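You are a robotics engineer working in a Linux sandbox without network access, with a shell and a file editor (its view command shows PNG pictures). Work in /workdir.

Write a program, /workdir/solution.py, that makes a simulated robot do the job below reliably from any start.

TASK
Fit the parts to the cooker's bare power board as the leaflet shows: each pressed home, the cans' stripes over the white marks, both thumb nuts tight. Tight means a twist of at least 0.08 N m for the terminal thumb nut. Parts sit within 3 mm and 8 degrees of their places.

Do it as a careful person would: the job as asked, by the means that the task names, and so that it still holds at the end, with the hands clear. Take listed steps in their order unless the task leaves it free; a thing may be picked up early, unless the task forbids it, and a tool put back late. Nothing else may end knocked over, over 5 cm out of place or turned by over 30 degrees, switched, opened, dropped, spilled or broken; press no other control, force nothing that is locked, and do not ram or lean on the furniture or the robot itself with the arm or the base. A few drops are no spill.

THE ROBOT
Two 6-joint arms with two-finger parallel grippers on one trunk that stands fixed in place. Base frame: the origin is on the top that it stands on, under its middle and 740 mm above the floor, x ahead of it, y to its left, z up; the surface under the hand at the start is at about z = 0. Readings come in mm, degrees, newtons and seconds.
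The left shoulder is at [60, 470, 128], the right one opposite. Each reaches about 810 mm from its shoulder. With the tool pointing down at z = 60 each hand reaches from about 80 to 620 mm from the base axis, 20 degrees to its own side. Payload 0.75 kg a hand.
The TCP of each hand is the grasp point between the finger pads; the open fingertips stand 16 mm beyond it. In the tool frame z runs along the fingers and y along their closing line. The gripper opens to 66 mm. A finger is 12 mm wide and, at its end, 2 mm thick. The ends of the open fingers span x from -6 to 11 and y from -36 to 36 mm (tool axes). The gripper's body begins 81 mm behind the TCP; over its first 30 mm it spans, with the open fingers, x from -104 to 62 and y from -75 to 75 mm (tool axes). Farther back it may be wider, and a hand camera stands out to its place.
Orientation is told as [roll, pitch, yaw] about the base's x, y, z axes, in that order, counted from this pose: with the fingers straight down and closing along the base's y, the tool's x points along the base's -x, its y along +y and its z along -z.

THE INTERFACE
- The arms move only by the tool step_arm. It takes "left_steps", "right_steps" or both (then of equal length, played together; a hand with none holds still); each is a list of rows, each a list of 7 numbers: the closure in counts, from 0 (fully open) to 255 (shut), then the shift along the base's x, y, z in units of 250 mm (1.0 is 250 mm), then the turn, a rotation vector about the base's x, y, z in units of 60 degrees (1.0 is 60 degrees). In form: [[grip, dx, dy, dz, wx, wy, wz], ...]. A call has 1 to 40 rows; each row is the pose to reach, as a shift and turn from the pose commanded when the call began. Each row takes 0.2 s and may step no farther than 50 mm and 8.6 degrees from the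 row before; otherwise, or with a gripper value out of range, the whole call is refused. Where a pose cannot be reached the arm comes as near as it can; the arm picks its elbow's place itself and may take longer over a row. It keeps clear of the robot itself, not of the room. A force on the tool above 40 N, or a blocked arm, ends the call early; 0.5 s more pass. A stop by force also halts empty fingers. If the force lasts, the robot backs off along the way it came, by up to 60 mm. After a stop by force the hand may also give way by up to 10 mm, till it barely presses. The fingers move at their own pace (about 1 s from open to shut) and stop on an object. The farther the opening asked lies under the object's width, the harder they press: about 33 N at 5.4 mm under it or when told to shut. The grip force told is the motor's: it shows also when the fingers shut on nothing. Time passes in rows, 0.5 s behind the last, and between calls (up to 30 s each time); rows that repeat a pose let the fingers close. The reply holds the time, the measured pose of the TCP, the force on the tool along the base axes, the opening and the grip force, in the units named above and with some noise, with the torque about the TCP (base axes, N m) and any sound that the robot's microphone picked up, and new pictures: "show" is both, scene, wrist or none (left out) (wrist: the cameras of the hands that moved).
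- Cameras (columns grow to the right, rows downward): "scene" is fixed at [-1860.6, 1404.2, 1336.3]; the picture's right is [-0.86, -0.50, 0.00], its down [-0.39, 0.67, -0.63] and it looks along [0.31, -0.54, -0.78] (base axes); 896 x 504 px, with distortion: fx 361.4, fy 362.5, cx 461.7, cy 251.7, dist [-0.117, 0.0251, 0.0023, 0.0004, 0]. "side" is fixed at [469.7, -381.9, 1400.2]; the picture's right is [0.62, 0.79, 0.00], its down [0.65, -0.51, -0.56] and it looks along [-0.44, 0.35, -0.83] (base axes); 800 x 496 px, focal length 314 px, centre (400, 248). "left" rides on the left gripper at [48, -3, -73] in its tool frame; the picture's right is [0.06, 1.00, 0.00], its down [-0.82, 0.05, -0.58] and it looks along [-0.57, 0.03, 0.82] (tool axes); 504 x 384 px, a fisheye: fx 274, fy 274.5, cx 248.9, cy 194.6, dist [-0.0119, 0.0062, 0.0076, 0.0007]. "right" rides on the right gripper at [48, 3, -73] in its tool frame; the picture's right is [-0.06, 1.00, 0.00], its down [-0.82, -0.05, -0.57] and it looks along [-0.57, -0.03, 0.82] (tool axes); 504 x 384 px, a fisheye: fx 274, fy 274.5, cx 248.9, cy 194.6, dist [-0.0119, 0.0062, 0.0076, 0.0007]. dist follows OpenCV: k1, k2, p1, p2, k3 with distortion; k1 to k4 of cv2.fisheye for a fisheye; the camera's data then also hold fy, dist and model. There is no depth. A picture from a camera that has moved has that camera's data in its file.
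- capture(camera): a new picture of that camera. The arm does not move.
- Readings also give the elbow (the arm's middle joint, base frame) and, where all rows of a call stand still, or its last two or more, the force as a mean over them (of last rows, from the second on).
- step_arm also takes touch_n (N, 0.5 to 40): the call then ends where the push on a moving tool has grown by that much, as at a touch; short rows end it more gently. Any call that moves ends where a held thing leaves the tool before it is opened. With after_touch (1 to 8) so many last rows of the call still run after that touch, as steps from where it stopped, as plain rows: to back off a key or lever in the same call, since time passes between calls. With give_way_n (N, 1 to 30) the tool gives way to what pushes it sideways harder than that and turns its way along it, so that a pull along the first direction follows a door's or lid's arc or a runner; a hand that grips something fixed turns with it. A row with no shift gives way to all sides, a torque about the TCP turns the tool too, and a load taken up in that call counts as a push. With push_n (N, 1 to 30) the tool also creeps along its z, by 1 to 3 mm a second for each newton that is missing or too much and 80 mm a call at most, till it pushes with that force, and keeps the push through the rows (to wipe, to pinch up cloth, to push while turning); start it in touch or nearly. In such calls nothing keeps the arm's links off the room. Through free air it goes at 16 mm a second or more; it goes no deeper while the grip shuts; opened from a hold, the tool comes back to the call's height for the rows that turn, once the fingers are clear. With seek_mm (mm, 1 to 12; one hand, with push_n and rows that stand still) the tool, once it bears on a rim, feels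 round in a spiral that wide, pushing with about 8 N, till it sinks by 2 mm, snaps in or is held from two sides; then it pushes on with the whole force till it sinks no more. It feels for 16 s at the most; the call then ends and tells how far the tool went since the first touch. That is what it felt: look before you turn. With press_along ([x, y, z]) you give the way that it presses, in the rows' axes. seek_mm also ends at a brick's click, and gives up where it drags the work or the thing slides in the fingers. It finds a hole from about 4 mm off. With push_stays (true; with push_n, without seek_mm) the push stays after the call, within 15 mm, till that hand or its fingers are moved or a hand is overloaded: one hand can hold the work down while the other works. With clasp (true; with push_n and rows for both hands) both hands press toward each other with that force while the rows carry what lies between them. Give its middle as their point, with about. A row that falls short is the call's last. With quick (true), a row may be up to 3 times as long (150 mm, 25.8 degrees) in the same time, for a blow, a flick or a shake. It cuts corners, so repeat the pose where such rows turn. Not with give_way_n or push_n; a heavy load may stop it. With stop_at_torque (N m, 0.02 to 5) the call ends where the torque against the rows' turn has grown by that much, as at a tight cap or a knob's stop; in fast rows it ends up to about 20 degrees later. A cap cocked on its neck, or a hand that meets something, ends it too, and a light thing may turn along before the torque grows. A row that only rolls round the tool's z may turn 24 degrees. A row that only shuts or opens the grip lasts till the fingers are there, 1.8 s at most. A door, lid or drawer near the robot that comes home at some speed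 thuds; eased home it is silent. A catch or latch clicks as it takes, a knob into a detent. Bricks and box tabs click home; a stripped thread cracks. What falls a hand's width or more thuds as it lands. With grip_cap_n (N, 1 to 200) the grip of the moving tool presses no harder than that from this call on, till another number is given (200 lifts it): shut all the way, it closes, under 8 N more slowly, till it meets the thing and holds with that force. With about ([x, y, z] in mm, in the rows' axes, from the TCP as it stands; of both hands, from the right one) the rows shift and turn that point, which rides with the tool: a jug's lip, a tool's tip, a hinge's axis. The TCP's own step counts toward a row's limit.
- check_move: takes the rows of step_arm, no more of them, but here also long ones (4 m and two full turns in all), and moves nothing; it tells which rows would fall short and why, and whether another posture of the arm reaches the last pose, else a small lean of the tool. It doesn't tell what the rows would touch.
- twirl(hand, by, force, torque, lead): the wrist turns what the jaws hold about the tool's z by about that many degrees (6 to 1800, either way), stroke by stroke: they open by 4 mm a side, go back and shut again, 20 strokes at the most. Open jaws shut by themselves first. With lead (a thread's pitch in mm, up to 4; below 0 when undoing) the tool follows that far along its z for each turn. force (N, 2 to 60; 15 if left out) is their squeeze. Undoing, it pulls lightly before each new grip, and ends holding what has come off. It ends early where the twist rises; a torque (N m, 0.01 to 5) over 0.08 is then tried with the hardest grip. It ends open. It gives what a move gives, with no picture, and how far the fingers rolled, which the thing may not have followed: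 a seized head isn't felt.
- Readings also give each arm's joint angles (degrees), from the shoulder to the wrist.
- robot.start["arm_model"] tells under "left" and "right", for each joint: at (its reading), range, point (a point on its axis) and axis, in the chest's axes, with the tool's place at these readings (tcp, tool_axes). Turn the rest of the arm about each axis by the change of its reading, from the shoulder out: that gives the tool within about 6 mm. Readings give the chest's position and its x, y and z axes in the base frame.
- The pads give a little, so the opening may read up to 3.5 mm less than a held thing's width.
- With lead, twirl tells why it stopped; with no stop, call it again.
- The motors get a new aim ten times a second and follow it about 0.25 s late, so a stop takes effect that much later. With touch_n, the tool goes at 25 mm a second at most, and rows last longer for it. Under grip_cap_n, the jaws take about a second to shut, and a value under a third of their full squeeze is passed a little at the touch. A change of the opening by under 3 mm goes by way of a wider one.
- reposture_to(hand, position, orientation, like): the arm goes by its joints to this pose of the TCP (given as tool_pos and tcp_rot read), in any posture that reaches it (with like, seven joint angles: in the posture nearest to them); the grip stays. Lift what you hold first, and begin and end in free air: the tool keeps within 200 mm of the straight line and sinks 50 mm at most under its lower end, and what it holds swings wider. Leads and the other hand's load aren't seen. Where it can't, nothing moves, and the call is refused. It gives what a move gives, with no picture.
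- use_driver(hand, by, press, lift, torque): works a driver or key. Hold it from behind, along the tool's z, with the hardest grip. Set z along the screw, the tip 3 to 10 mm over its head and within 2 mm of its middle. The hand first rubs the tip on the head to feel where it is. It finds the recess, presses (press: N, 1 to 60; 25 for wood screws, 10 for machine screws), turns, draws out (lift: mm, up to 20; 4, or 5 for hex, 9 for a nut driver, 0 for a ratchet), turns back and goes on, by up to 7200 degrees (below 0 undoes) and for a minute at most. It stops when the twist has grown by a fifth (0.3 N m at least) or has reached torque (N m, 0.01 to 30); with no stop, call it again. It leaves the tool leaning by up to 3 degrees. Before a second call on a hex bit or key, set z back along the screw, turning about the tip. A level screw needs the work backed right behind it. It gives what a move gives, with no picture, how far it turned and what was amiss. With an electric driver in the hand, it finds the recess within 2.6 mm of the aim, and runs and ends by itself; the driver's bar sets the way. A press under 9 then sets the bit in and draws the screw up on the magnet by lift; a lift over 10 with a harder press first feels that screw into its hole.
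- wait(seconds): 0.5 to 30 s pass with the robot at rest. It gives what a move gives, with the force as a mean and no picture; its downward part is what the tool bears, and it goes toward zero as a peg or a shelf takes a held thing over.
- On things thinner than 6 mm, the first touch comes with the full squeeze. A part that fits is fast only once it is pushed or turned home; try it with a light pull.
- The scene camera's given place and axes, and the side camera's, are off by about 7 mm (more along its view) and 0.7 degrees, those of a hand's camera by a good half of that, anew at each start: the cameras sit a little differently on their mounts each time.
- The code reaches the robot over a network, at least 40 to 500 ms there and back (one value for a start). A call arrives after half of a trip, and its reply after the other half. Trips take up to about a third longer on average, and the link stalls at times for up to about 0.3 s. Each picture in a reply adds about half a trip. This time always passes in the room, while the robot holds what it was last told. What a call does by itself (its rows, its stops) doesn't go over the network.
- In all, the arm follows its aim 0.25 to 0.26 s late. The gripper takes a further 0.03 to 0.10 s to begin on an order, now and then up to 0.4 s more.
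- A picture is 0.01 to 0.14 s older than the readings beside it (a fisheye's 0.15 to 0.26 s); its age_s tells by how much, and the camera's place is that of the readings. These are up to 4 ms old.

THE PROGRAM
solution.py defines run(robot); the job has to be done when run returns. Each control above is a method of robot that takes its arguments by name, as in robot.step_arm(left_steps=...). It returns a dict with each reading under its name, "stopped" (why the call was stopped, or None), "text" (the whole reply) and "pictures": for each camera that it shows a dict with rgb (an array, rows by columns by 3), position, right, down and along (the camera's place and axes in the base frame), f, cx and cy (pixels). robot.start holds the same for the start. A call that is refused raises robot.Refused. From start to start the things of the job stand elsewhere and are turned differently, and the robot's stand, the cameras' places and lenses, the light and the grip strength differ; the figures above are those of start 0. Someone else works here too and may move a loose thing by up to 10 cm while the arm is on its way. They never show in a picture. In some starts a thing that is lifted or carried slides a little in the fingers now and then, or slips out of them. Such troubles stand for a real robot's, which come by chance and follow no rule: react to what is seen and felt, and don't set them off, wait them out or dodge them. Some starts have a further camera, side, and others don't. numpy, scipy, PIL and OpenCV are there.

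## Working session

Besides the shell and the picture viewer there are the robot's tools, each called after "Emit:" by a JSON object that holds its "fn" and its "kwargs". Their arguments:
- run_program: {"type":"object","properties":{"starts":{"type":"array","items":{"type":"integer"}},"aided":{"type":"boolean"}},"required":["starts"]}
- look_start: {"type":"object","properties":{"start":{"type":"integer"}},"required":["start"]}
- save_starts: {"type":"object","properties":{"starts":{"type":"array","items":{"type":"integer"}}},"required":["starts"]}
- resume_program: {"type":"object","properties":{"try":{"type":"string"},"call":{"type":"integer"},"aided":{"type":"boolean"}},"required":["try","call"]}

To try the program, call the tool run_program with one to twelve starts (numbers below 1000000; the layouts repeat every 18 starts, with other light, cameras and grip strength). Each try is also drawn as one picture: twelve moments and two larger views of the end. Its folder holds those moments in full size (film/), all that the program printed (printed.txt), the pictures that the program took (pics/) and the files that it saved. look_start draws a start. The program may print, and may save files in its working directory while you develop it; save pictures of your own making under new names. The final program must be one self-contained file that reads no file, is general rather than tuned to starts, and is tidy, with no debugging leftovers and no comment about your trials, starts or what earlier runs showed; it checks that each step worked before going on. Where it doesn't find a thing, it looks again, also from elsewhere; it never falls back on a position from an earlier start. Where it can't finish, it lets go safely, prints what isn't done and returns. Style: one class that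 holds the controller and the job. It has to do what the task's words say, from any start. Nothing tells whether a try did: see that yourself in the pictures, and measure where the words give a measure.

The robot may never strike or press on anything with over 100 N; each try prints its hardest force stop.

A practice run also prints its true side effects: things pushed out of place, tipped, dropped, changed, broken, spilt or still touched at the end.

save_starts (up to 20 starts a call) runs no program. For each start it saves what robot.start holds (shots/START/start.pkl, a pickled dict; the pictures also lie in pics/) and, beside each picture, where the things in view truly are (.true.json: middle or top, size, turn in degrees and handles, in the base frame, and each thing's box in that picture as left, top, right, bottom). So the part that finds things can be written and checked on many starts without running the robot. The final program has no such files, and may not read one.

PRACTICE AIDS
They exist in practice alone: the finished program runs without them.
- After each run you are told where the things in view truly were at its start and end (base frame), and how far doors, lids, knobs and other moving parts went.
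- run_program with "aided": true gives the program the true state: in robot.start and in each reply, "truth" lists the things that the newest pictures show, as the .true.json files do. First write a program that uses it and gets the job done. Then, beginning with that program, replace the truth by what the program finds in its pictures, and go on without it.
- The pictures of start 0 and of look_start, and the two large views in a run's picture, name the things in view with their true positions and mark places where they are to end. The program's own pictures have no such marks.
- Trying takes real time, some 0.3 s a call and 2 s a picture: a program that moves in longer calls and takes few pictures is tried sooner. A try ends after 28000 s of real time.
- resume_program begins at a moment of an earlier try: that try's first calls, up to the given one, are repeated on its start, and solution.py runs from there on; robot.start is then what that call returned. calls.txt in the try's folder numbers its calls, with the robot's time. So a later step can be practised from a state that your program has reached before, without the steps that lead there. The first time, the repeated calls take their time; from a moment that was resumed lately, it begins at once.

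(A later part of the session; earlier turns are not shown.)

```bash
cd /workdir; cat src/50_control.py
```

```text
# ------------------------------------------------------------------- the job

ERROR_SPREAD = np.r_[[2.0] * 6, [4.0] * 3, [0.3] * 3, 0.03, 0.03, 0.15, 0.15]
DROOP = np.array([0, 0.195, 0.1, 0.5, 0.5, 0])
COMPLIANCE = np.array([0.2, 0.19, 0.12, 0.8, 0.8, 0.8])
FRICTION = np.array([0.1, 1.0, 0.35, 0.15, 0.12, 0.18])
# Turns of the first three joints that take the hand up, or away from the trunk.
LIFTS = [-np.r_[lift, 0, 0, 0] for lift in ((0, 0, 0), (0, 4, 0), (0, 10, 0), (0, 2, 14), (8, 8, 0), (0, 20, 0), (0, 12, 22), (0, 32, 0))]
TWIST = 0.12
# How pins that miss their holes are tried next: shifted along the line of sight, shifted across it, or turned.
TRIALS = [(0, 0, 0), (0, 0, 0), (0, 0, 0), (0, 0, 14), (0, 0, -14), (2, 0, 0), (-2, 0, 0), (0, 2, 0), (0, -2, 0),
          (0, 0, 0), (0, 0, 28), (0, 0, -28), (3.5, 0, 0), (-3.5, 0, 0)]
SHOULDER, ROLL = np.eye(6)[[1, 5]]


def true_joints(arm, q, errors):
    """Where the joints are when they read q: offsets, and sag under the arm's weight."""
    return q + errors[:6] + weight_torques(arm, q) * np.r_[0, errors[12:], 0]


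def raised(arm, q, height):
    """The posture q with the fingers so much higher, by a turn of the shoulder alone."""
    return q + SHOULDER * height / jacobian(arm, q, apply(forward(arm, q), [PAD])[0])[Z, 1]


def camera_mount(arm, errors):
    return pose(spin(errors[9:12]) @ arm.mount[:3, :3], arm.mount[:3, 3] + errors[6:9])


class BoardFitter:
    """Controls the two arms and fits the parts with them."""

    def __init__(self, robot):
        self.robot = robot
        self.reply = robot.start
        self.arms = [self.new_arm('left', 1), self.new_arm('right', -1)]
        self.board = self.ink = self.plank = self.leaflet = None
        self.parts = [Record(kind=kind, place=shift(*place, kind.seat), bounds=(kind.low, kind.high), pose=None, holder=None,
                             share=None, sure=False, slid=False, stuck=False, pressed=False, fast=False, fitted=False,
                             failures=[], misses=0)
                      for kind in KINDS.values() for place in kind.places]
        self.sightings = []
        self.sounds, self.stopped = '', None

    def new_arm(self, name, side):
        picture = self.reply['pictures'][name]
        chest = np.round(self.reply['chest position'])
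        arm = Record(name=name, side=side, sense=np.array([-side, 1, 1, -side, 1, -side]),
                     shoulder=chest + (60, side * 470, 0), errors=np.zeros(16), aim=None, grip=0, held=None, palette=None,
                     lens=Record(focal=np.array([picture['f'], picture['fy']]), dist=picture['dist'],
                                 centre=np.array([picture['cx'], picture['cy']])))
        axes = np.array([picture['right'], picture['down'], picture['along']]).T
        arm.mount = pose(spin(spin_vector(self.read_pose(arm)[:3, :3].T @ axes)), (48, -3 * side, -73))
        return arm

    def other(self, arm):
        return self.arms[arm is self.arms[0]]

    # ---- readings

    def read(self, arm, name):
        return np.array(self.reply[f'{arm.name}_{name}'], float)

    def read_joints(self, arm):
        return np.delete(self.read(arm, 'joint angles'), 2)

    def read_pose(self, arm):
        R = Rotation.from_euler('xyz', self.read(arm, 'tcp_rot'), degrees=True).as_matrix()
        return pose(R @ DOWN, self.read(arm, 'tool_pos'))

    def fine_joints(self, arm):
        """The joints' readings, with their rounding undone by the reading of the tool's pose."""
        q, read = self.read_joints(arm), self.read_pose(arm)
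        T = forward(arm, q)
        J = jacobian(arm, q, T[:3, 3])
        miss = np.r_[read[:3, 3] - T[:3, 3], spin_vector(read[:3, :3] @ T[:3, :3].T)]
        weight = np.array([0.15, 0.15, 0.15, 1, 1, 1])
        return q + np.linalg.solve(J.T * weight @ J + np.eye(6), J.T * weight @ miss)

    def joints(self, arm):
        return true_joints(arm, self.fine_joints(arm), arm.errors)

    def tool(self, arm):
        return forward(arm, self.joints(arm))

    # ---- motion

    def call(self, control, **arguments):
        self.reply = getattr(self.robot, control)(**arguments)
        self.sounds += str(self.reply.get('heard') or '')
        return self.reply

    def to_reading(self, arm, q):
        return 2 * q - true_joints(arm, q, arm.errors)

    def resync(self, arm, aim=None):
        """Commands a posture outright, after which the commanded pose is known again."""
        arm.aim = self.fine_joints(arm) if aim is None else aim
        T = forward(arm, arm.aim)
        angles = Rotation.from_matrix(T[:3, :3] @ DOWN).as_euler('xyz', degrees=True)
        return self.call('reposture_to', hand=arm.name, position=T[:3, 3].tolist(), orientation=angles.tolist(),
                         like=np.insert(arm.aim, 2, 0).tolist())

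    def play(self, arm, aims, pace=45, swing=8, show='none', **options):
        """Commands postures in turn, at pace mm and swing degrees a row.  Tells whether the arm went all the way."""
        path = [arm.aim]
        for aim in aims:
            trial = forward(arm, np.linspace(path[-1], aim, 9))
            stride = norm(np.diff(trial[:, :3, 3], axis=0)).max() / pace
            sweep = norm(spin_vector(trial[1:, :3, :3] @ trial[:-1, :3, :3].swapaxes(1, 2))).max() / swing
            path += list(np.linspace(path[-1], aim, int(8 * max(stride, sweep)) + 2)[1:])
        path = np.array(path[1:])
        while len(path):
            start, poses = forward(arm, arm.aim), forward(arm, path[:40])
            swings = spin_vector(poses[:, :3, :3] @ start[:3, :3].T)
            count = 1 + np.cumprod(norm(np.diff(swings, axis=0)) < max(swing, 8) + 0.5).sum()
            rows = np.c_[np.full(len(poses), arm.grip), (poses[:, :3, 3] - start[:3, 3]) / 250, swings / 60]
            arm.aim, path = path[count - 1], path[count:]
            self.call('step_arm', **{f'{arm.name}_steps': rows[:count].tolist()}, show='none' if len(path) else show, **options)
            self.stopped = self.reply['stopped']
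            if self.stopped or 'out of reach' in self.reply['text']:
                for each in self.arms:
                    self.relax(each)
                return False
            self.check_hold(arm)
        return True

    def relax(self, arm):
        """Lets the arm rest where it is."""
        self.resync(arm, self.rest_aim(arm, self.joints(arm)))
        self.check_hold(arm)

    def rest_aim(self, arm, q):
        """The command under which the arm rests at the true posture q, with no friction at work."""
        return self.to_reading(arm, q) - DROOP * weight_torques(arm, q)

    def move(self, arm, path, rest=True, **options):
        """Follows true postures, leading each joint by its friction."""
        path = np.vstack([self.joints(arm), path])
        aims = list(self.rest_aim(arm, path[1:]) + FRICTION * np.clip(np.diff(path, axis=0) / 0.15, -1, 1))
        return self.play(arm, aims + [aims[-1], aims[-1], self.rest_aim(arm, path[-1])] * rest, **options)

    def settle(self, arm, q, tolerance=0.6):
        """Works the joints through their friction until the fingertips rest where q has them."""
        J = jacobian(arm, q, apply(forward(arm, q), [(0, 0, 22)])[0]) * np.array([1, 1, 0.65, 0.5, 0.5, 0.5])[:, None]
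        rest, learnt = self.rest_aim(arm, q), np.zeros((2, 6))
        for attempt in range(8):
            miss = q - self.joints(arm)
            if norm(J @ miss) < tolerance + 0.12 * attempt:
                return True
            effect = norm(J.T) * abs(miss)
            way, active = (miss > 0).astype(int), effect > 0.45 * effect.max()
            push = rest + active * (np.sign(miss) * FRICTION + learnt[way, range(6)])
            if not self.play(arm, [push, push, push, rest]):
                break
            learnt[way, range(6)] += 0.6 * active * (q - self.joints(arm))
            learnt = np.clip(learnt, -0.5, 0.5)
        return False

    def set_opening(self, arm, opening, **options):
        arm.grip = int(np.clip(round(255 * (1 - opening / 66)), 0, 255))
        self.play(arm, [arm.aim], **options)
        return float(self.read(arm, 'opening'))

    def scenery(self, *ignored):
        """The bench and all that is known to stand on it."""
        base = np.eye(4)
        blocks = [block(base, (-300, -750, -99), (750, 750, 0), 'mat')]
        blocks += [block(base, (-300, y, 0), (750, y + 150, 750)) for y in (-765, 615)]
        blocks += [block(base, (-50, -50, 0), (50, 50, 45)), block(base, (-11, -11, 0), (11, 11, 900))]
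        blocks += [block(base, a.shoulder + (-200, -106, -130), a.shoulder + (106, 106, -106)) for a in self.arms]
        blocks += [block(base, a.shoulder + (-70, -70, -130), a.shoulder + (70, 70, 40)) for a in self.arms]
        if self.board is None:
            return blocks + [block(base, (0, -420, 0), (520, 420, 90)), block(base, (480, -750, 0), (750, 750, 750))]
        if self.leaflet is None:
            return blocks + [block(self.board, (-420, -220, 0), (420, 220, 65)), *back_blocks(self.board, self.board @ shift(y=185), 310)]
        blocks += back_blocks(self.plank, self.leaflet, 212) + plank_blocks(self.plank) + board_blocks(self.board)
        return blocks + [block(part.pose, *part.bounds, *part.kind.paints) for part in self.parts
                         if part.pose is not None and not part.holder and not any(part is other for other in ignored)]

    def obstacles(self, arm, *ignored):
        """What the arm's hand has to keep clear of."""
        other = self.other(arm)
        blocks = self.scenery(*ignored) + hand_blocks(self.tool(other), self.read(other, 'opening'))
        blocks.append(block(links(other, self.joints(other))[2], (0, -25, -25), (FOREARM, 25, 25)))
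        if other.held and not any(other.held is part for part in ignored):
            blocks.append(block(self.whereabouts(other.held), *other.held.bounds))
        return blocks

    def shape(self, arm, opening=None):
        part = arm.held
        load = apply(part.in_hand, box_points(part.kind.low, part.kind.high, 10)) if part else ()
        return hand_shape(self.read(arm, 'opening') if opening is None else opening, load)

    def route(self, arm, q):
        """Postures that lead to q over whatever is in the way; None if there is no such way."""
        start, shape, blocks = self.joints(arm), self.shape(arm), self.obstacles(arm)
        ends = forward(arm, np.array([start, q]))
        room_at_ends, best = clearance(ends, shape, blocks), (-12, None)
        for lifts in sorted(product(LIFTS, LIFTS), key=lambda lifts: np.abs(lifts).sum()):
            corners = [start, start + lifts[0], q + lifts[1], q]
            path = np.vstack([np.linspace(a, b, 1 + int(abs((b - a) / (2, 2, 2, 4, 4, 8)).max()))
                              for a, b in zip(corners, corners[1:])])
            if within_limits(path, -8).all():
                tools = forward(arm, path)
                gone = norm(tools[:, None, :3, 3] - ends[:, :3, 3])
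                wanted, room = np.minimum(20, (room_at_ends - 2 + gone / 5).min(1)), clearance(tools, shape, blocks)
                if (room - wanted).min() > best[0] and (room > np.minimum(wanted, 6)).all():
                    best = (room - wanted).min(), [b for a, b in zip(corners, corners[1:]) if (a != b).any()]
                if best[0] > 0:
                    break
        return best[1]

    def travel(self, arm, q, **options):
        """Goes to a posture through free air.  Tells whether it got there."""
        path = self.route(arm, q)
        return path is not None and self.move(arm, np.repeat(path, 2, 0)[:-1], pace=55, swing=13, quick=True, **options)

    def go(self, arm, tool, **options):
        q = backward(arm, tool)
        if not (within_limits(q, -6) and self.travel(arm, q, **options)):
            raise RuntimeError(f'the {arm.name} hand did not get to {tool[:3, 3].round()}')

    def park(self, arm):
        q = backward(arm, pose(turn(Z, -10 * arm.side) @ DOWN, arm.shoulder + (275, -50 * arm.side, 80)))
        if abs(q - self.joints(arm))[:5].max() > 5:
            self.travel(arm, np.r_[q[:5], self.joints(arm)[5] / 2])

    def slide(self, arm, tool, **options):
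        """Moves the tool in a straight line."""
        return self.move(arm, self.line(arm, self.joints(arm), tool), **options)

    def creep(self, arm, tool, tolerance=0.6, **options):
        """Moves the tool slowly and exactly to a pose close by.  Tells how far off it stays."""
        path = self.line(arm, self.joints(arm), tool)
        if self.move(arm, path, pace=7, **options):
            self.settle(arm, path[-1], tolerance)
        return norm(apply(self.tool(arm), [PAD]) - apply(tool, [PAD]))[0]

    def line(self, arm, q, tool):
        """Postures along a straight line from the posture q to a tool pose, as far as the arm reaches."""
        start = forward(arm, q)
        way, swing = tool[:3, 3] - start[:3, 3], spin_vector(tool[:3, :3] @ start[:3, :3].T)
        shares = np.linspace(0, 1, 2 + int(norm(way) / 15))[:, None]
        path = backward(arm, pose(spin(swing * shares) @ start[:3, :3], start[:3, 3] + way * shares))
        count = np.cumprod(within_limits(path[1:], -6) & (abs(np.diff(path, axis=0)).max(1) < 30)).sum()
        return path[1:1 + count] if count else q[None]

    # ---- seeing

    def viewpoints(self, arm, R, target, distance, ahead=15, aside=0):
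        """Tool poses, turned as R, from which the camera has a target so many degrees off the fingers' line."""
        ray = (turn(Y, -ahead) @ turn(X, aside))[:, Z]
        return pose(R, target - R @ (ray * distance + arm.mount[:3, 3]))

    def look_from(self, arm, tools, room=12):
        """Takes a picture from the first of some tool poses that the arm can take."""
        q = backward(arm, tools)
        good = within_limits(q) & (clearance(tools, self.shape(arm), self.obstacles(arm)) > room)
        if good.any() and self.travel(arm, q[good.argmax()], show='wrist'):
            return self.view(arm)
        return None

    def calibrate(self, arm):
        """Looks at the board from many sides, to learn where it and the arm truly are."""
        self.park(self.other(arm))
        for x, y in ((260, 0), (200, 60), (320, -60), (320, 60), (200, -60), (260, 140), (260, -140), (380, 0)):
            spot = np.array([x, y, BOARD_Z]) if self.board is None else apply(self.board, [(-y, x - 260, BOARD_Z)])[0]
            view = self.look_from(arm, self.viewpoints(arm, turn(X, -arm.side * np.arange(10, 50, 10)) @ DOWN, spot, 220))
            if view and self.sight_board(view):
                break
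        else:
            raise RuntimeError('the board was not found')
        for roll, pitch, lean in ((30, -10, 15), (0, 0, -10), (-70, -10, 20), (-125, -20, -5), (-40, -35, -20),
                                  (40, -35, 25), (130, -15, -10), (80, 12, -25), (20, 5, 25), (-50, 5, -25), (-110, 0, 0)):
            spot = apply(self.board, [(-15 * arm.side, -5, BOARD_Z)])[0]
            R = (turn(Z, bearing(spot - arm.shoulder)) @ turn(Y, pitch - np.arange(0, 30, 5))
                 @ turn(X, lean * arm.side) @ turn(Z, roll * arm.side) @ DOWN)
            view = self.look_from(arm, np.vstack([self.viewpoints(arm, R, spot, d) for d in (150, 170, 190, 220)]), 25)
            if view:
                self.sight_board(view)
        if sum(s.arm is arm for s in self.sightings) < 7:
            raise RuntimeError(f'the {arm.name} camera does not make out the board')

    def view(self, arm):
        """The picture that the arm's camera shows now."""
        if arm.name not in self.reply['pictures']:
            self.play(arm, [arm.aim], show='wrist')
        view = Record(arm=arm, rgb=self.reply['pictures'][arm.name]['rgb'], lens=arm.lens, q=self.fine_joints(arm),
                      mount=camera_mount(arm, arm.errors))
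        view.pose = self.tool(arm) @ view.mount
        view.free = free_pixels(view, self.read(arm, 'opening') + 2.5 * bool(arm.held))
        return view

    def sight_board(self, view):
        """Finds the board's marks in a picture and improves the calibration by them."""
        if self.board is None:
            ahead = on_level(view, view.lens.centre * (1, 0.55), BOARD_Z) * (1, 1, 0)
            guesses = board_guesses(view, pose(turn(Z, -90), ahead), 110, 30)
        elif sum(s.arm is view.arm for s in self.sightings) < 4:
            guesses = board_guesses(view, self.board, 70, 14)
        else:
            guesses = [self.board]
        marks, pixels, board = max((find_landmarks(view, T, (5, 3, 1.5)) for T in guesses), key=lambda m: len(m[0]))
        if len(marks) < (10 if len(guesses) > 1 else 7):
            return False
        if self.board is None:
            self.board = board
        self.sightings.append(Record(arm=view.arm, view=view, marks=marks, pixels=pixels, board=board))
        self.adjust()
        return True

    def adjust(self):
        """Fits the board's pose and both arms' errors to all sightings of the marks."""
        groups = []
        for arm in self.arms:
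            own = [s for s in self.sightings if s.arm is arm]
            groups.append(own and Record(
                q=np.array([s.view.q for s in own]), index=np.repeat(range(len(own)), [len(s.marks) for s in own]),
                marks=np.vstack([s.marks for s in own]), pixels=np.vstack([s.pixels for s in own])))

        def misfit(x):
            board, errors = pose(turn(Z, x[3]), x[:3]), x[4:].reshape(2, -1)
            terms = [x[:4] / (1e3, 1e3, 0.5, 1e3), (errors / ERROR_SPREAD).ravel()]
            for arm, group, error in zip(self.arms, groups, errors):
                if group:
                    cameras = forward(arm, true_joints(arm, group.q, error)) @ camera_mount(arm, error)
                    points = apply((inverse(cameras) @ board)[group.index], group.marks[:, None])[:, 0]
                    terms.append((to_pixels(arm.lens, points) - group.pixels).ravel() / 0.5)
            return np.concatenate(terms)

        x = np.r_[self.board[:3, 3], bearing(self.board[:, X]), self.arms[0].errors, self.arms[1].errors]
        x = least_squares(misfit, x, 4)
        self.board = pose(turn(Z, x[3]), x[:3])
        self.arms[0].errors, self.arms[1].errors = x[4:].reshape(2, -1)

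    def anchor(self, view, point):
        """How the board lies off its known pose in a picture, near a point.  A true move is taken into that pose."""
        focus = np.r_[point[:2], self.board[Z, 3] + BOARD_Z]
        hidden = board_blocks(self.board)[2:] + [block(self.whereabouts(part), *part.bounds) for part in self.parts
                                                 if part.holder or self.on_board(part.pose)]
        board, match, area = align_board(view, self.board, self.ink, hidden, focus)
        for reach, swing in ((30, 8), (110, 30)):
            if match < 0.6 and area > 3000:
                guess = board_guesses(view, self.board, reach, swing, (1,), self.ink, hidden)[0]
                board, match, seen = align_board(view, guess, self.ink, hidden, focus)
                match *= seen > 1500
        moved = board @ inverse(self.board) if match >= 0.6 else np.eye(4)
        way, yaw = apply(moved, [focus])[0] - focus, bearing(moved[:, X])
        moved = pose(turn(Z, yaw), focus + way) @ shift(*-focus)
        self.note('anchor', match=match, area=int(area), way=way, yaw=yaw)
        if norm(way[:2]) < 3 and abs(yaw) < 1:
            return moved
        for part in self.parts:
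            if self.on_board(part.pose):
                part.pose = shift(z=-way[Z]) @ moved @ part.pose
        self.board = shift(z=-way[Z]) @ moved @ self.board
        return shift(z=way[Z])

    def on_board(self, T):
        return T is not None and (abs((inverse(self.board) @ T)[:2, 3]) < PRINT_HALF).all()

    def whereabouts(self, part):
        return self.tool(part.holder) @ part.in_hand if part.holder else part.pose

    def survey_views(self, arm, variant=0):
        """Pictures of the arm's half of the bench."""
        self.park(self.other(arm))
        views = []
        for x, y in ((90, 290), (90, 110), (260, 90), (420, 90), (270, 260), (430, 280), (440, 450), (280, 450)):
            spot = (x, y * arm.side, 10) + turn(Z, 140 * variant)[:, X] * 35 * bool(variant)
            R = turn(Z, bearing(spot - arm.shoulder)) @ turn(Y, np.arange(15, -50, -8)) @ DOWN
            views.append(self.look_from(arm, self.viewpoints(arm, R, spot, 240)))
        return [view for view in views if view]

    def close_views(self, arm, target, radius, ignore=None, azimuths=(-60, 180, 60), slant=30):
        """Pictures of a spot from several sides."""
        self.park(self.other(arm))
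        heading, blocks = bearing(target - arm.shoulder), self.obstacles(arm)
        if any(part.pose is None for part in self.parts):
            blocks.append(block(np.eye(4), (0, -600, 0), (600, 600, 38)))
        pitch, lean, roll = np.array(list(product((40, 25, 10, -5, -20, -35, -50), (-25, 0, 25), (-60, 0, 60)))).T
        R = turn(Z, heading) @ turn(Y, pitch) @ turn(X, lean) @ turn(Z, roll) @ DOWN
        framings = [(16, 0)] + [(10, -28), (10, 28), (28, 0)] * bool(radius < 30)
        tools = np.vstack([self.viewpoints(arm, R, target, distance + 1.3 * radius, *framing)
                           for framing in framings for distance in (100, 130, 180)])
        q = backward(arm, tools)
        good = within_limits(q, 3)
        good[good] = clearance(tools[good], self.shape(arm), blocks) > 12
        q, sight = q[good], apply(tools[good], [arm.mount[:3, 3]])[:, 0] - target
        ray = target + unit(sight)[:, None] * np.arange(radius + 4, 100, 5)[:, None]
        hidden = np.maximum(10 - distances(ray, self.obstacles(arm, ignore)).min(1), 0)
        views = []
        for azimuth in azimuths if good.any() else ():
            wanted = (turn(Z, heading + azimuth) @ turn(Y, slant))[:, Z]
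            cost = (60 * norm(unit(sight) - wanted) + norm(sight) / 6 + 2 * hidden
                    + abs(q - self.joints(arm)).max(1) / 12)
            if self.travel(arm, q[cost.argmin()], show='wrist'):
                views.append(self.view(arm))
        for view in views if self.on_board(shift(*target)) else ():
            view.pose = inverse(self.anchor(view, target)) @ view.pose
        return views
```

```bash
cd /workdir; cat src/55_search.py src/58_plan.py; cat dev/t_yaw3.py dev/t_desc.py; cat dev/dbg.py
```

```text
    # ---- finding parts

    def take_stock(self, views):
        """Learns the cameras' colours from the mat, and where the leaflet and the parts lie."""
        self.plank = self.board
        around = grid((340, 170), 10).reshape(-1, 3)
        around = apply(self.plank, around[(abs(around[:, :2]) > (320, 155)).any(1)])
        for arm in self.arms:
            seen = np.vstack([sample(np.dstack([view.rgb, view.free]), project(view, around))
                              for view in views if view.arm is arm])
            arm.gain = np.median(seen[seen[:, 3] > 0, :3], 0) / MAT_COLOUR
            arm.palette = palette(arm.gain)
        self.leaflet = find_leaflet(views, self.plank)
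        chart, parts = self.chart(views), sorted(self.parts, key=lambda part: SEARCH_ORDER.index(part.kind.name))
        for part in parts:
            part.pose = next(self.candidates(part.kind, chart), None)
        glimpsed = sorted(((part, part.pose) for part in parts if part.pose is not None), key=lambda pair: pair[1][Y, 3])
        missing = [(part, T) for part, T in glimpsed if not self.inspect(part)]
        for part in parts:
            if part.pose is None:
                self.search(part, chart)
        for part, T in missing:
            if part.pose is None:
                self.search_around(part, T)

    def ground(self, points):
        """The points of the bench, plank, foam or board that lie under the given ones."""
        points = points * (1.0, 1.0, 0.0)
        for b in plank_blocks(self.plank)[:3] + board_blocks(self.board)[:2]:
            points[(abs(apply(b.into, points)) < b.half)[..., :2].all(-1), Z] = b.high[Z]
        return points

    def chart(self, views):
        """Pictures of the bench, with how much each paint stands out at points just above it."""
        points = self.ground(grid((310, 540), 3) + (270, 0, 0)) + np.array([7, 14, 22])[:, None, None, None] * EYE[Z]
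        return Record(views=views, points=points, paints=plan_view(views, points, self.scenery()), things={}, searched=set())

    def candidates(self, kind, chart):
        """Rough poses at which a chart seems to show a part that is not accounted for, the likeliest first."""
        for T in self.plank @ centred(kind, EYE, np.reshape(kind.rests, (-1, 3))):
            if all(part.pose is None or norm((part.pose - T)[:3, 3]) > 12 for part in self.parts):
                yield T
        scenery, found = self.scenery(), []
        free = distances(chart.points, scenery).min(0) > 1
        colour = sum(chart.paints[PAINT[name]] for name in kind.paints[:2] if name == kind.paints[0] or name == 'black') * free
        maps = np.array([blur(level, kind.radius / 9) - 0.8 * blur(level, kind.radius / 3) for level in colour]) * free
        peaks = (maps == ndimage.maximum_filter(maps, 9)) & (maps > max(0.2 * maps.max(), 0.015))
        unclaimed = [spot for spot in chart.things.values() if distances(spot, scenery) > 1] * (kind.name in chart.searched)
        chart.searched.add(kind.name)
        for spot in [*chart.points[peaks][np.argsort(-maps[peaks])[:8]], *unclaimed]:
            patches, fits = [patch_of(view, spot, kind.radius + 22, scenery) for view in best_views(chart.views, spot, 4)], []
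            for T in self.starts(kind, patches, spot) if len(patches) > 1 else ():
                T = refine(patches, kind, T)
                score, share = likeness(patches, kind, T)
                fits.append(((score - 2 * unrest(kind, T, scenery)) * max(share - 0.2, 0) * (3 if in_foam(T) else 1), T))
            found += sorted(fits, key=lambda fit: fit[0])[-1:]
        self.note('candidates ' + kind.name, found=[(round(m), *middle_of(kind, T)[:2].astype(int).tolist()) for m, T in found if m > 0])
        poses = []
        for merit, T in sorted(found, key=lambda fit: -fit[0]):
            if merit > 0.5 and all(gap(kind, T, other)[0] > 15 for other in poses) and not self.count_at(kind, T):
                poses.append(T)
                chart.things[tuple(middle_of(kind, T) // 30)] = middle_of(kind, T)
        yield from poses

    def count_at(self, kind, T):
        """How many parts of a kind are taken to be at a pose."""
        return sum(part.kind is kind and part.pose is not None and gap(kind, part.pose, T)[0] < 9 for part in self.parts)

    def starts(self, kind, patches, spot):
        """Poses from which to fit a part near a spot: those that suit the colours, and standing ones."""
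        poses = [*rough_poses(patches, kind, spot, 10)[0], centred(kind, self.plank[:3, :3], spot)]
        for z in {0, -kind.low[Z]}:
            standing = pose(self.plank[:3, :3], self.ground(spot + grid((12, 12), 1.5).reshape(-1, 3)) + (0, 0, z))
            poses.append(standing[cover(patches, kind.skins[0], standing).argmax()])
        return poses

    def nearer_arm(self, point):
        return self.arms[int(point[Y] < 0)]

    def look_at(self, part, views, **sides):
        """Adds close views of a part to a list, and gives the patches of them all."""
        spot = middle_of(part.kind, part.pose)
        views += self.close_views(self.nearer_arm(spot), spot, part.kind.radius, part, **sides)
        return [patch_of(view, middle_of(part.kind, part.pose), part.kind.radius + 22, self.scenery(part)) for view in views]

    def inspect(self, part):
        """Finds a part's exact pose from close by.  Tells whether the part is there; if not, its pose is forgotten."""
        kind, views = part.kind, []
        for azimuths, slant in (((-60, 180, 60), 30), ((120, 180, -120), 55)):
            patches, scenery = self.look_at(part, views, azimuths=azimuths, slant=slant), self.scenery(part)
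            if len(patches) < 2:
                score = share = 0
                continue
            upright = kind.faint and part.pose[Z, 3] > 16 and part.pose[Z, Z] > 0.95
            T = refine(patches, kind, part.pose, UPRIGHT if upright else doubt_of(2, 2))
            (score, share), (moved, turned) = likeness(patches, kind, T), gap(kind, T, part.pose)
            if part.share and share > 0.9 * part.share and moved < 2.5 and turned < 6:
                self.note('again', part, T, views, part.pose, score=score, share=share)
                part.pose = T
                return True
            if upright:
                T, lead = shifted_pose(patches, kind, part.pose, grid((9, 9), 3), UPRIGHT), np.inf
            else:
                starts = [part.pose, *self.starts(kind, patches, middle_of(kind, part.pose))]
                T, _, lead = best_pose(patches, kind, starts, lambda T: unrest(kind, T, scenery))
            score, share = likeness(patches, kind, T)
            plain = in_foam(T) and not (kind.round and kind.pins)
            part.pose, part.share, part.sure = T, None, plain and kind.either_way or lead > (2 if plain else 4)
            self.note('inspect', part, T, views, score=score, share=share, lead=lead)
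            if share < STILL_THERE or share > RECOGNISED + 0.05 and (part.sure or in_foam(T) and kind.either_way):
                break
        found = share > RECOGNISED - 0.1 * (score > 150) and score > (4 if kind.faint else 13) and self.count_at(kind, part.pose) == 1
        part.pose, part.share = (part.pose, share) if found else (None, None)
        return found

    def search(self, part, chart):
        """Inspects the spots at which a chart seems to show a part.  Tells whether it is at one."""
        for part.pose in islice(self.candidates(part.kind, chart), 3):
            if self.inspect(part):
                return True
        return False

    def search_around(self, part, T):
        spot = self.ground(T[None, :3, 3])[0]
        return self.search(part, self.chart(self.close_views(self.nearer_arm(spot), spot, 70, slant=20)))

    def find(self, part):
        """Looks for a part where it was last seen, then around there, then all over the bench."""
        last = part.pose
        if last is not None and (self.inspect(part) or self.search_around(part, last)):
            return
        for variant in (1, 2):
            if self.search(part, self.chart([view for arm in self.arms for view in self.survey_views(arm, variant)])):
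                return
        raise RuntimeError(f'the {part.kind.name} was not found')

    def note(self, *facts, **figures):
        pass
    # ---- planning

    def nearer_foam(self, point):
        return min(apply(self.plank, [(x, 0, FOAM_Z) for x in FOAM_X]), key=lambda middle: norm(middle - point))

    def wedged(self, part):
        """Whether a part's pins stand in the foam where no holes are made for them."""
        kind = part.kind
        pins = apply(part.pose, [(x, y, -PIN / 2) for x, y in kind.pins or [(0, 0)]])
        rests = norm(apply(self.plank, np.reshape(kind.rests, (-1, 3))) - middle_of(kind, part.pose))
        return bool(kind.pins) and in_foam(part.pose) and (rests > 12).all() and distances(pins, plank_blocks(self.plank)[1:3]).min() < 3

    def room_to_pick(self, part, tools, openings):
        """The room for the hand at a part; where the part seems to be sunk in its ground, the ground lies that much lower."""
        points = apply(part.pose, part.kind.points[part.kind.points[:, Z] >= 0])
        sunk = min(-distances(points, self.scenery(*self.parts)).min(), (self.ground(points) - points)[:, Z].max())
        return room_to_grip(shift(z=max(sunk, 0)) @ tools, openings, self.scenery(part))

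    def room_to_fit(self, part, tools, openings):
        """The room for the hand at a part's place; at a clip's, a finger reaches between the fins of the heat sink."""
        return room_to_grip(tools, openings, self.scenery(*(self.parts if part.kind.name == 'clip' else [part])))

    def pick_costs(self, arm, part, grasps):
        """The cost of picking a part up where it lies with each grasp."""
        tools = part.pose @ grasps.pose
        costs = np.where(tilt_of(tools) < 65, posture_costs(arm, tools, 35) + (tilt_of(tools) / 30) ** 2, np.inf)
        fit = np.isfinite(costs)
        costs[fit] += 3 * tightness(self.room_to_pick(part, tools[fit], grasps.width[fit] + 5), -4, 2.5)
        costs += norm(apply(grasps.pose, [PAD])[:, 0] - part.kind.middle) / 12
        if part.stuck:
            # For leverage: a low grip, far from the foam, that closes along the plank or, the next time, across it.
            pads = apply(tools, [PAD])[:, 0] - self.nearer_foam(part.pose[:3, 3])
            along = tools[:, :3, Y] @ self.plank[:3, len(part.failures) % 2]
            leverage = 2 * norm(pads[:, :2]) - 4 * pads[:, Z] - tilt_of(tools) + 100 * part.kind.round * along ** 2
            return costs + leverage.max() - leverage + abs(backward(arm, tools)[:, 5]) / 8
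        for failed in part.failures:
            costs += 5 * ((grasps.pose[:, :3, :3] * failed[:3, :3]).sum((1, 2)) > 2.8)
            costs += 5 * (norm(apply(grasps.pose - failed, [PAD])[:, 0]) < 3)
        return costs

    def places(self, part):
        """All poses in which a part is rightly fitted."""
        step = 30 if part.kind.name == 'nut' else 180 if part.kind.either_way else 360
        return self.board @ part.place @ pose(turn(Z, np.arange(0, 360, step)))

    def fitting_costs(self, arm, part, grasps):
        """For each of a part's places, the cost of fitting it there with each grasp."""
        kind = part.kind
        places = self.places(part)
        tools = (places[:, None] @ grasps.pose).reshape(-1, 4, 4)
        costs = np.where(tilt_of(tools) < 65, posture_costs(arm, tools, 30) + (tilt_of(tools) / 20) ** 2, np.inf)
        fit, widths = np.isfinite(costs), np.tile(grasps.width, len(places))
        costs[fit] += tightness(self.room_to_fit(part, tools[fit], widths[fit] + 3), -1.5, 2.5)
        camera_outside = np.maximum(tools[:, :2, X] @ (places[0] - self.board)[:2, 3], 0)
        pads = apply(grasps.pose, [PAD])[:, 0]
        may_topple = (grasps.pose[:, :2, Y] @ unit(np.ptp(kind.pins or [(0.0, 0.0)], axis=0))) ** 2
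        pinches_legs = (kind.name == 'clip') & ((abs(grasps.pose[:, Y, Y]) < 0.9) | (pads[:, Z] < 10.5))
        return ((costs + camera_outside / 60).reshape(len(places), -1) + np.where(pinches_legs, np.inf, 3 * may_topple)
                + norm(pads[:, :2]) / 3 + abs(pads[:, Z] - 0.7 * kind.high[Z]) / 20)

    def plan(self, part, holds):
        """The cheapest chain of arms and grasps from one of the holds (arm, grasps) to the part's place."""
        grasps, chains = grasps_of(part.kind), []
        finals = {arm.name: self.fitting_costs(arm, part, grasps).min(0) for arm in self.arms}
        for passes, (arm, firsts) in product(range(3), holds):
            if not len(firsts) or chains and chains[0].cost < firsts.cost.min() + passes * HAND_OVER_COST:
                continue
            arms = [arm, self.other(arm), arm][:passes + 1]
            if passes == 0:
                stages, costs = [firsts], firsts.cost + self.fitting_costs(arm, part, firsts).min(0)
            else:
                count = 90 if passes == 1 else 30
                stages = [cheapest(firsts, firsts.cost, count), cheapest(grasps, finals[arms[-1].name], count)]
                stages[1:1] = [grasps[grasps.square]] * (passes - 1)
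                costs = stages[0].cost
                for givers, takers in zip(stages, stages[1:]):
                    costs = costs[..., None] + hand_over_costs(givers, takers) + takers.cost
            for _ in range(6 if costs.size else 0):
                best = np.unravel_index(costs.argmin(), costs.shape)
                chain = Record(cost=costs[best], arms=arms, grasps=[stage[i] for stage, i in zip(stages, best)])
                if np.isfinite(chain.cost) and all(len(self.meetings(giver, inverse(a.pose) @ b.pose))
                                                   for giver, a, b in zip(arms, chain.grasps, chain.grasps[1:])):
                    chains = sorted(chains + [chain], key=lambda chain: chain.cost)
                    break
                costs[best] = np.inf
        return chains[0] if chains else None

    def meetings(self, giver, between):
        """Poses of a tool, the best first, at which the other tool can take the given pose in its frame."""
        taker, tools = self.other(giver), MEETINGS[MEETINGS[:, Z, Z] < 0.3]
        for arm, offset in ((giver, np.eye(4)), (taker, between), (giver, shift(z=-40)), (taker, between @ shift(z=-60))):
            tools = tools[within_limits(backward(arm, tools @ offset), 10)]
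        postures, costs = [backward(giver, tools), backward(taker, tools @ between)], 0
        for arm, q in zip((giver, taker), postures):
            along = forward(arm, q)[:, :3, Z]
            costs += (q[:, 3] / 50) ** 2 + (q[:, 5] / 150) ** 4 + ((q[:, 4] - 60) / 45) ** 2 + np.maximum(q[:, 2] - 120, 0) / 15
            costs += 4 * np.maximum(along[:, Y] * arm.side, 0) + 3 * np.maximum(along[:, Z], 0)
        costs += (tools @ between @ taker.mount)[:, Z, Z]
        forearms = [apply(links(arm, q)[2], np.outer((0, 100, 200, 300), EYE[X])) for arm, q in zip((giver, taker), postures)]
        apart = norm(forearms[0][:, None] - forearms[1][:, :, None]).min((1, 2)) > 170
        tools, blocks = tools[apart][np.argsort(costs[apart])[:40]], self.scenery()
        room = clearance(np.array([tools, tools @ between, tools @ between @ shift(z=-60)]), hand_shape(66), blocks)
        return tools[room.min(0) > 20]

from nv import *
from multiprocessing import Pool
O=pickle.load(open('/tmp/yaw2.pkl','rb'))
def scan(patches,kind,T,d):
    fits=[refine(patches,kind,T@pose(turn(Z,a)),d) for a in range(-45,46,9)]
    s=np.array([likeness(patches,kind,f)[0] for f in fits]); b=s.argmax()
    return spin_vector(T[:3,:3].T@fits[b][:3,:3])[2], s[b]-s[5]
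def job(o):
    name,ex,k,e,T,pe,T2,ph=o; kind=KINDS[k]
    return (name,ex,k[:2],e,*scan(pe,kind,T,doubt_of(1.5,(2,2,8),T)),*scan(ph,kind,T2,doubt_of(.3,(.5,.5,8),T2)))
r=Pool(2).map(job,O)
for x in r:
    if max(abs(x[3]),abs(x[4]),abs(x[6]))>6: print('%s ex%d %s true %+.0f | exam %+.0f (%.1f) | hover %+.0f (%.1f)'%x)
from nv import *
rows=[]
for s in range(72,81):
    R=Run('26:%d'%s); prev=None
    for nn,n in R.N.items():
        if n.what=='feel':
            i=n.n+1
            if i+1<len(R.C):
                c=R.C[i]; side=[k for k in c[1] if 'steps' in k]
                L=[l for l in open(R.dir+'/log.txt') if l.startswith(('  #%d '%i,'n%d '%(nn+2),'n%d '%(nn+1)))] if 60<n.T[2,3]+10<70 else []
                if len(L)==3 and 'press/push' in L[1]:
                    h=side[0][:-6]; _,part,_=R.at(nn); F=R.F; arm=F.arms[h=='right']; q0=F.fine_joints(arm); aim0=arm.aim.copy(); F.reply=c[2]; q1=F.fine_joints(arm)
                    off=np.array(L[2].split('off=[')[1].split(']')[0].split(),float); miss=np.array(L[0].split('=[')[1].split(']')[0].split(),float)
                    r=np.array(c[1][side[0]][-1]); T=forward(arm,aim0); aim1=backward(arm,pose(spin(r[4:]*60)@T[:3,:3],T[:3,3]+r[1:4]*250))
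                    J=jacobian(arm,q0,apply(forward(arm,q0),[PAD])[0])
                    rows.append(Record(s=s,nn=nn,k=part.kind.name,h=h,off=off,miss=miss,q0=q0,dq=q1-q0,e0=aim0-q0,e1=aim1-q0,J=J,rest=F.rest_aim(arm,true_joints(arm,q0,arm.errors))-q0,Fo=np.array(c[2][h+'_wrist_force'])))
pickle.dump([r.__dict__ for r in rows],open('/tmp/desc.pkl','wb'))
np.set_printoptions(precision=2)
for r in sorted(rows,key=lambda r:-norm(r.off[:2]))[:14]+rows[:4]: print(r.s,r.nn,r.k[:5],r.h[0],r.off.round(1),'q',r.q0[:5].round(),'dq',r.dq[:5],'e0',(r.e0-r.rest)[:5],'e1',(r.e1-r.rest)[:5])
print(len(rows),np.percentile([norm(r.off[:2]) for r in rows],[25,50,75,90]))
import pickle, time, sys, os, traceback, copy
np.set_printoptions(suppress=True, linewidth=220, precision=1)
cv2.setNumThreads(1)
TRUE = {'rectifier': 'bridge rectifier', 'transistor': 'power transistor', 'heat sink': 'finned heat sink', 'clip': 'spring clip', 'nut': 'terminal thumb nut', 'varistor': 'disc varistor', 'fuse': 'ceramic fuse', 'transformer': 'small transformer', 'buzzer': 'round buzzer', 'choke': 'ring choke'}


def fmt(v):
    return '%.2f' % v if isinstance(v, (float, np.floating)) else '[' + ' '.join('%.1f' % x for x in v) + ']' if isinstance(v, np.ndarray) and v.ndim == 1 else str(v)


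class Dbg(BoardFitter):
    def __init__(self, robot):
        self.f = open('log.txt', 'w'); self.pk = open('log.pkl', 'wb'); self.n = 0; self.nv = 0; self.nn = 0; self.tag = ''; self.T = []
        self.t0 = time.time()
        super().__init__(robot)
        self.dump('start', robot.start)

    def dump(self, kind, x):
        pickle.dump((kind, self.tag, x), self.pk); self.pk.flush()

    def log(self, *a):
        print(*a, file=self.f); self.f.flush()

    def state(self):
        parts = [dict(p.__dict__, kind=p.kind.name, holder=p.holder and p.holder.name) for p in self.parts]
        return dict(parts=parts, board=self.board, plank=self.plank, leaflet=self.leaflet, arms=[dict(errors=a.errors, aim=a.aim, grip=a.grip, mount=a.mount, gain=a.__dict__.get('gain')) for a in self.arms],
                    reply={a: b for a, b in self.reply.items() if a not in ('pictures', 'truth', 'text', 'arm_model')})

    def restore(self, s):
        self.board, self.plank, self.leaflet = s['board'], s['plank'], s['leaflet']
        for a, d in zip(self.arms, s['arms']):
            if a.palette is None: a.palette = palette(d['gain'])
            a.__dict__.update(d); a.held = None
        for p, d in zip(self.parts, s['parts']):
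            p.__dict__.update(d, kind=p.kind, place=p.place, bounds=p.bounds, holder=d['holder'] and self.arms[d['holder'] == 'right'])
            if p.holder: p.holder.held = p

    def call(self, control, **k):
        o = super().call(control, **k); self.n += 1
        if o.get('truth'): self.T = o['truth']
        h = k.get('hand') or ('right' if 'right_steps' in k else 'left' if 'left_steps' in k else self.__dict__.get('lasth', 'left')); self.lasth = h
        extra = [l for l in o['text'].split('\n') if not l.startswith(('left_', 'right_', 'chest', 'clock', 'left joints', 'right joints', 'stops so far', 'truth'))]
        opts = {a: (np.round(b, 2) if not isinstance(b, (str, bool)) else b) for a, b in k.items() if a not in ('left_steps', 'right_steps', 'hand', 'show', 'like', 'position', 'orientation')}
        who = '/'.join(f.name for f in traceback.extract_stack()[-6:-1] if f.name not in ('run', 'play', 'call', 'send', 'main', 'move', 'fit', 'bring'))
        self.log('  #%d %.0fs %s %s' % (self.n, o['clock'], h[0], who), o[h + '_tool_pos'], o[h + '_tcp_rot'], 'F', o[h + '_wrist_force'], 'op', o[h + '_opening'], o[h + '_grip_force'], ' '.join(f'{a}={b}' for a, b in opts.items()), ' | '.join(extra))
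        if o['stopped'] or any(w in o['text'] for w in ('leant', 'out of reach', 'thud', 'pop', 'crack')) or control == 'twirl': self.log('! #%d' % self.n, h[0], who, ' | '.join(extra)[:230])
        self.dump('call', (control, k, {a: b for a, b in o.items() if a not in ('pictures', 'truth')}))
        return o

    def view(self, arm, *a, **k):
        v = super().view(arm, *a, **k); v.id = self.nv; self.nv += 1
        v.truth = self.reply.get('truth'); v.opening = float(self.read(arm, 'opening'))
        d = dict(v.__dict__); d['arm'] = arm.name; d['free'] = np.packbits(d['free'] > 0)
        self.dump('view', d); self.log('  view', v.id, arm.name, self.tag)
        return v

    def note(self, what, part=None, T=None, views=(), ref=None, **k):
        s = ''; self.nn += 1
        if 'chain' in k:
            c = k.pop('chain')
            s = 'none' if c is None else '%s %.1f ' % (''.join(a.name[0].upper() for a in c.arms), c.cost) + ' '.join('(w%.0f t%.0f p%s)' % (g.width, tilt_of(g.pose), fmt(apply(g.pose, [PAD])[0])) for g in c.grasps)
            if c is not None and not part.holder: s += ' picktilt %.0f' % tilt_of(part.pose @ c.grasps[0].pose)
        if T is not None and ref is not None: s += 'd%s r%s' % (fmt((middle_of(part.kind, T) - middle_of(part.kind, ref)) @ ref[:3, :3]), fmt(spin_vector(ref[:3, :3].T @ T[:3, :3])))
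        elif T is not None: s += 'at%s up%s' % (fmt(middle_of(part.kind, T)), fmt(T[2, :3]))
        if T is not None and views:
            c = apply(T, [(part.kind.low + part.kind.high) / 2])[0]
            ts = [t for v in views for t in v.truth or () if t['name'] == TRUE.get(part.kind.name, part.kind.name + ' capacitor')]
            if ts: t = min(ts, key=lambda t: norm(c - t['centre'])); s += ' TRUE%s tilt %s' % (fmt(t['centre'] - c), t['tilt'])
        self.log('n%d #%d %s %s' % (self.nn, self.n, what + (' ' + part.kind.name if part and not self.tag else ''), s), ' '.join(f'{a}={fmt(b)}' for a, b in k.items()))
        if part is not None: self.dump('note', Record(nn=self.nn, n=self.n, what=what, part=[p is part for p in self.parts].index(True), T=T, ref=ref, views=[v.id for v in views], k=k, state=self.state()))

    def take_stock(self, views):
        self.dump('prep', dict(ink=self.ink)); self.dump('survey', [v.id for v in views]); super().take_stock(views)

    cap = 600

    def park(self, arm):
        if self.tag and self.reply['clock'] > self.until: self.until = 1e9; raise TimeoutError('cap')
        super().park(arm)

    def fit(self, part):
        self.until = self.reply['clock'] + self.cap
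        self.tag = part.kind.name; self.note('==== ' + self.tag, part, t=int(self.reply['clock']), real=int(time.time() - self.t0))
        try: ok = super().fit(part)
        except Exception: self.log('CRASH', ' '.join(traceback.format_exc().split('\n')[-7:])[-500:]); ok = False
        self.until = 1e9
        if not ok:
            self.log('FAILED', self.tag)
            for a in self.arms:
                try:
                    if a.held: self.set_down(a)
                except Exception:
                    if a.held: self.let_go(a); self.set_opening(a, 60)
        return ok


def resume(robot, folder, nn, cls=None):
    f = open(f'/workdir/runs/{folder}/log.pkl', 'rb'); F = (cls or Dbg)(Record(start=pickle.load(f)[2])); F.robot = robot
    while 1:
        k, t, x = pickle.load(f)
        if k == 'prep': F.__dict__.update(x); F.dump('prep', x)
        if k == 'note' and x.nn == nn: break
    F.restore(x.state); F.reply = robot.start; F.n = x.n; return F, x.part


def again(robot, run, cls=None):
    """fresh start, with the state after prepare() of an earlier run of the same start"""
    import glob
    for d in glob.glob(f'/workdir/runs/{run:03d}_start*'):
        f = open(d + '/log.pkl', 'rb'); st = pickle.load(f)[2]
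        if all(np.allclose(st[k], robot.start[k], atol=0.25) for k in ('left_tool_pos', 'right_tool_pos')) and st['pictures']['left']['f'] == robot.start['pictures']['left']['f']: break
    else: raise SystemExit('no such start')
    F = (cls or Dbg)(robot)
    while 1:
        k, t, x = pickle.load(f)
        if k == 'prep': F.__dict__.update(x); F.dump('prep', x)
        if k == 'note' and x.what.startswith('===='): break
    F.restore(x.state); F.reply = robot.start; F.number = int(d.split('start')[1])
    for a in F.arms: a.grip = 0; F.resync(a)
    return F
```

```bash
cd /workdir/dev; cat S; ./S 26:74 heat 1 | cut -c1-220 | head -50; ./S 26:74 "blue can" 1 | cut -c1-200 | head -50
```

```text
#!/bin/bash
# S run:start "part name" occurrence [grep] [exclude]
r=${1%:*}; s=${1#*:}; f=$(printf '/workdir/runs/%03d_start%s/log.txt' $r $s)
a=$(grep -E "==== $2" $f | sed -n "${3:-1}p" | sed -E 's/^n([0-9]+).*/\1/'); b=$(grep -E "==== " $f | sed -E 's/^n([0-9]+).*/\1/' | awk -v a=$a '$1>a{print;exit}')
./M $1 $a ${b:-99999} "${4:-.}" "${5:-anchor|hover|misfit|push|====}"
n74 again d[-0.6 -0.2 -0.7] r[0 0 0] T[1 2 1] tilt 137 sc=279 sh=0.57
n76 chain RL 39.3 (w30 t165 p[24 0 5]) (w30 t0 p[-6 0 20]) picktilt 46
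n77 pregrasp d[1.8 -0.5 4.5] r[0 0 0] T[-3 2 4] tilt 137 sh=0.50 opening=44.00
n78 TROUBLE why=the right hand missed the heat sink
n79 inspect at[434 128 18] up[0 -0.7 -0.7] T[1 2 1] tilt 137 sc=313 sh=0.58 lead=75.87
n81 chain none
n82 TROUBLE why=no grasp reaches the heat sink
n83 again d[-0.4 0.1 0.2] r[0 0 0] T[1 2 1] tilt 137 sc=294 sh=0.57
n85 chain none
n86 TROUBLE why=no grasp reaches the heat sink
n87 again d[0.9 0.3 0.9] r[0 0 0] T[0 2 2] tilt 137 sc=312 sh=0.60
n89 chain none
n90 TROUBLE why=no grasp reaches the heat sink
n91 again d[-0.7 -0.5 -1.4] r[0 0 0] T[1 2 1] tilt 137 sc=307 sh=0.60
n93 chain none
n94 TROUBLE why=no grasp reaches the heat sink
n95 again d[-0.1 -0.1 0] r[0 0 0] T[1 2 1] tilt 137 sc=301 sh=0.59
n97 chain none
n98 TROUBLE why=no grasp reaches the heat sink
n99 again d[-0.1 0.2 0.3] r[0 0 0] T[1 2 1] tilt 137 sc=313 sh=0.61
n101 chain none
n102 TROUBLE why=no grasp reaches the heat sink
n103 again d[0.2 -0.2 -0.2] r[0 0 0] T[1 2 1] tilt 137 sc=314 sh=0.62
n105 chain none
n106 TROUBLE why=no grasp reaches the heat sink
n107 again d[-0.1 0.8 1] r[0 0 0] T[1 2 2] tilt 137 sc=290 sh=0.57
n109 chain none
n110 TROUBLE why=no grasp reaches the heat sink
n111 again d[0.2 -0.6 -0.9] r[-1 0 0] T[1 2 1] tilt 137 sc=314 sh=0.60
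n113 chain none
n114 TROUBLE why=no grasp reaches the heat sink
n115 again d[0 -0.5 -0.2] r[0 0 0] T[1 2 1] tilt 137 sc=309 sh=0.61
n117 chain none
n118 TROUBLE why=no grasp reaches the heat sink
n119 again d[0.4 1.1 1.4] r[0 0 0] T[0 2 2] tilt 137 sc=277 sh=0.57
n121 chain none
n122 TROUBLE why=no grasp reaches the heat sink
FAILED heat sink
n701 again d[0.4 -0.4 0.3] r[-1 0 0] T[0 0 0] tilt 90 sc=115 sh=0.74
n703 chain LR 24.5 (w12 t90 p[0 0 4]) (w12 t0 p[0 0 16]) picktilt 16
n704 pregrasp d[-0.5 -0.3 -0.3] r[0 0 0] T[1 0 0] tilt 90 sh=0.74 opening=17.50
n705 TROUBLE why=the left hand missed the blue can
n706 inspect at[108 160 7] up[-0.2 1 -0.1] T[0 1 -1] tilt 90 sc=113 sh=0.69 lead=23.81
n708 chain LR 28.3 (w12 t90 p[0 0 4]) (w12 t0 p[0 0 16]) picktilt 33
n709 pregrasp d[-0.1 0 -0.4] r[0 0 0] T[0 0 -1] tilt 90 sh=0.76 opening=17.50
n710 take off=[-0.3 -0.3 -2] opening=10.80
n711 feel d[0.2 -0.1 0.4] r[0 0 5] T[1 1 -1] tilt 90 sc=42 sh=0.68
n712 chain LR 10.5 (w12 t89 p[-2 2 3]) (w12 t0 p[0 0 16])
! l examine/<genexpr>/travel heard: thud | the held thing left the tool
n713 TROUBLE why=the blue can left the fingers
n717 inspect at[237 74 31] up[-0.2 0.4 0.9] T[-77 -3 -10] tilt 90 sc=-17 sh=0.38 lead=1.43
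n721 inspect at[245 37 8] up[-0.8 -0.2 0.6] T[-87 37 12] tilt 90 sc=-17 sh=0.27 lead=0.39
n725 candidates blue can found=[(54, 155, 67)]
n726 inspect at[155 67 20] up[0.7 0.7 0.1] T[2 1 -1] tilt 90 sc=95 sh=0.68 lead=3.97
n727 inspect at[155 67 19] up[0.3 1 0] T[2 1 -1] tilt 90 sc=83 sh=0.65 lead=9.65
n729 chain LR 20.9 (w12 t105 p[0 0 4]) (w12 t0 p[0 0 16]) picktilt 14
n730 pregrasp d[0.1 -0.3 -0.5] r[0 0 0] T[1 1 0] tilt 90 sh=0.83 opening=17.50
n731 take off=[0 -1.6 -1.8] opening=11.00
n732 feel d[0.1 0 -0.2] r[2 0 0] T[0 0 1] tilt 90 sc=100 sh=0.66
n733 chain LR 10.3 (w12 t107 p[0 1 3]) (w12 t0 p[0 0 16])
n734 examine d[-1.4 0.2 0.4] r[-2 0 0] T[1 1 1] tilt 40 sure=True slid=False sc=[27.5 67.8]
n735 pregrasp d[1 0.1 -0.4] r[0 0 0] T[0 1 1] tilt 40 sh=0.71 opening=18.50
n736 take off=[-0.3 0 0] opening=11.00
n737 feel d[-1.2 -0.1 0.5] r[0 0 0] T[2 1 0] tilt 40 sc=46 sh=0.82
n738 chain R 0.6 (w12 t1 p[1 0 16])
n740 feel d[0 0 0] r[0 0 0] T[2 0 1] tilt 0 sc=28 sh=0.81
n743 feel d[-0.2 -0.1 0.1] r[0 0 0] T[1 0 1] tilt 0 sc=23 sh=0.80
n746 feel d[0 0 0] r[0 0 0] T[1 0 1] tilt 1 sc=23 sh=0.80
n749 feel d[0 0 0] r[0 0 0] T[1 0 1] tilt 1 sc=24 sh=0.81
n757 sits d[0.4 0 -0.5] r[0 0 0] T[1 1 1] tilt 0 sc=45 sh=0.80 flipped=33.95
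```

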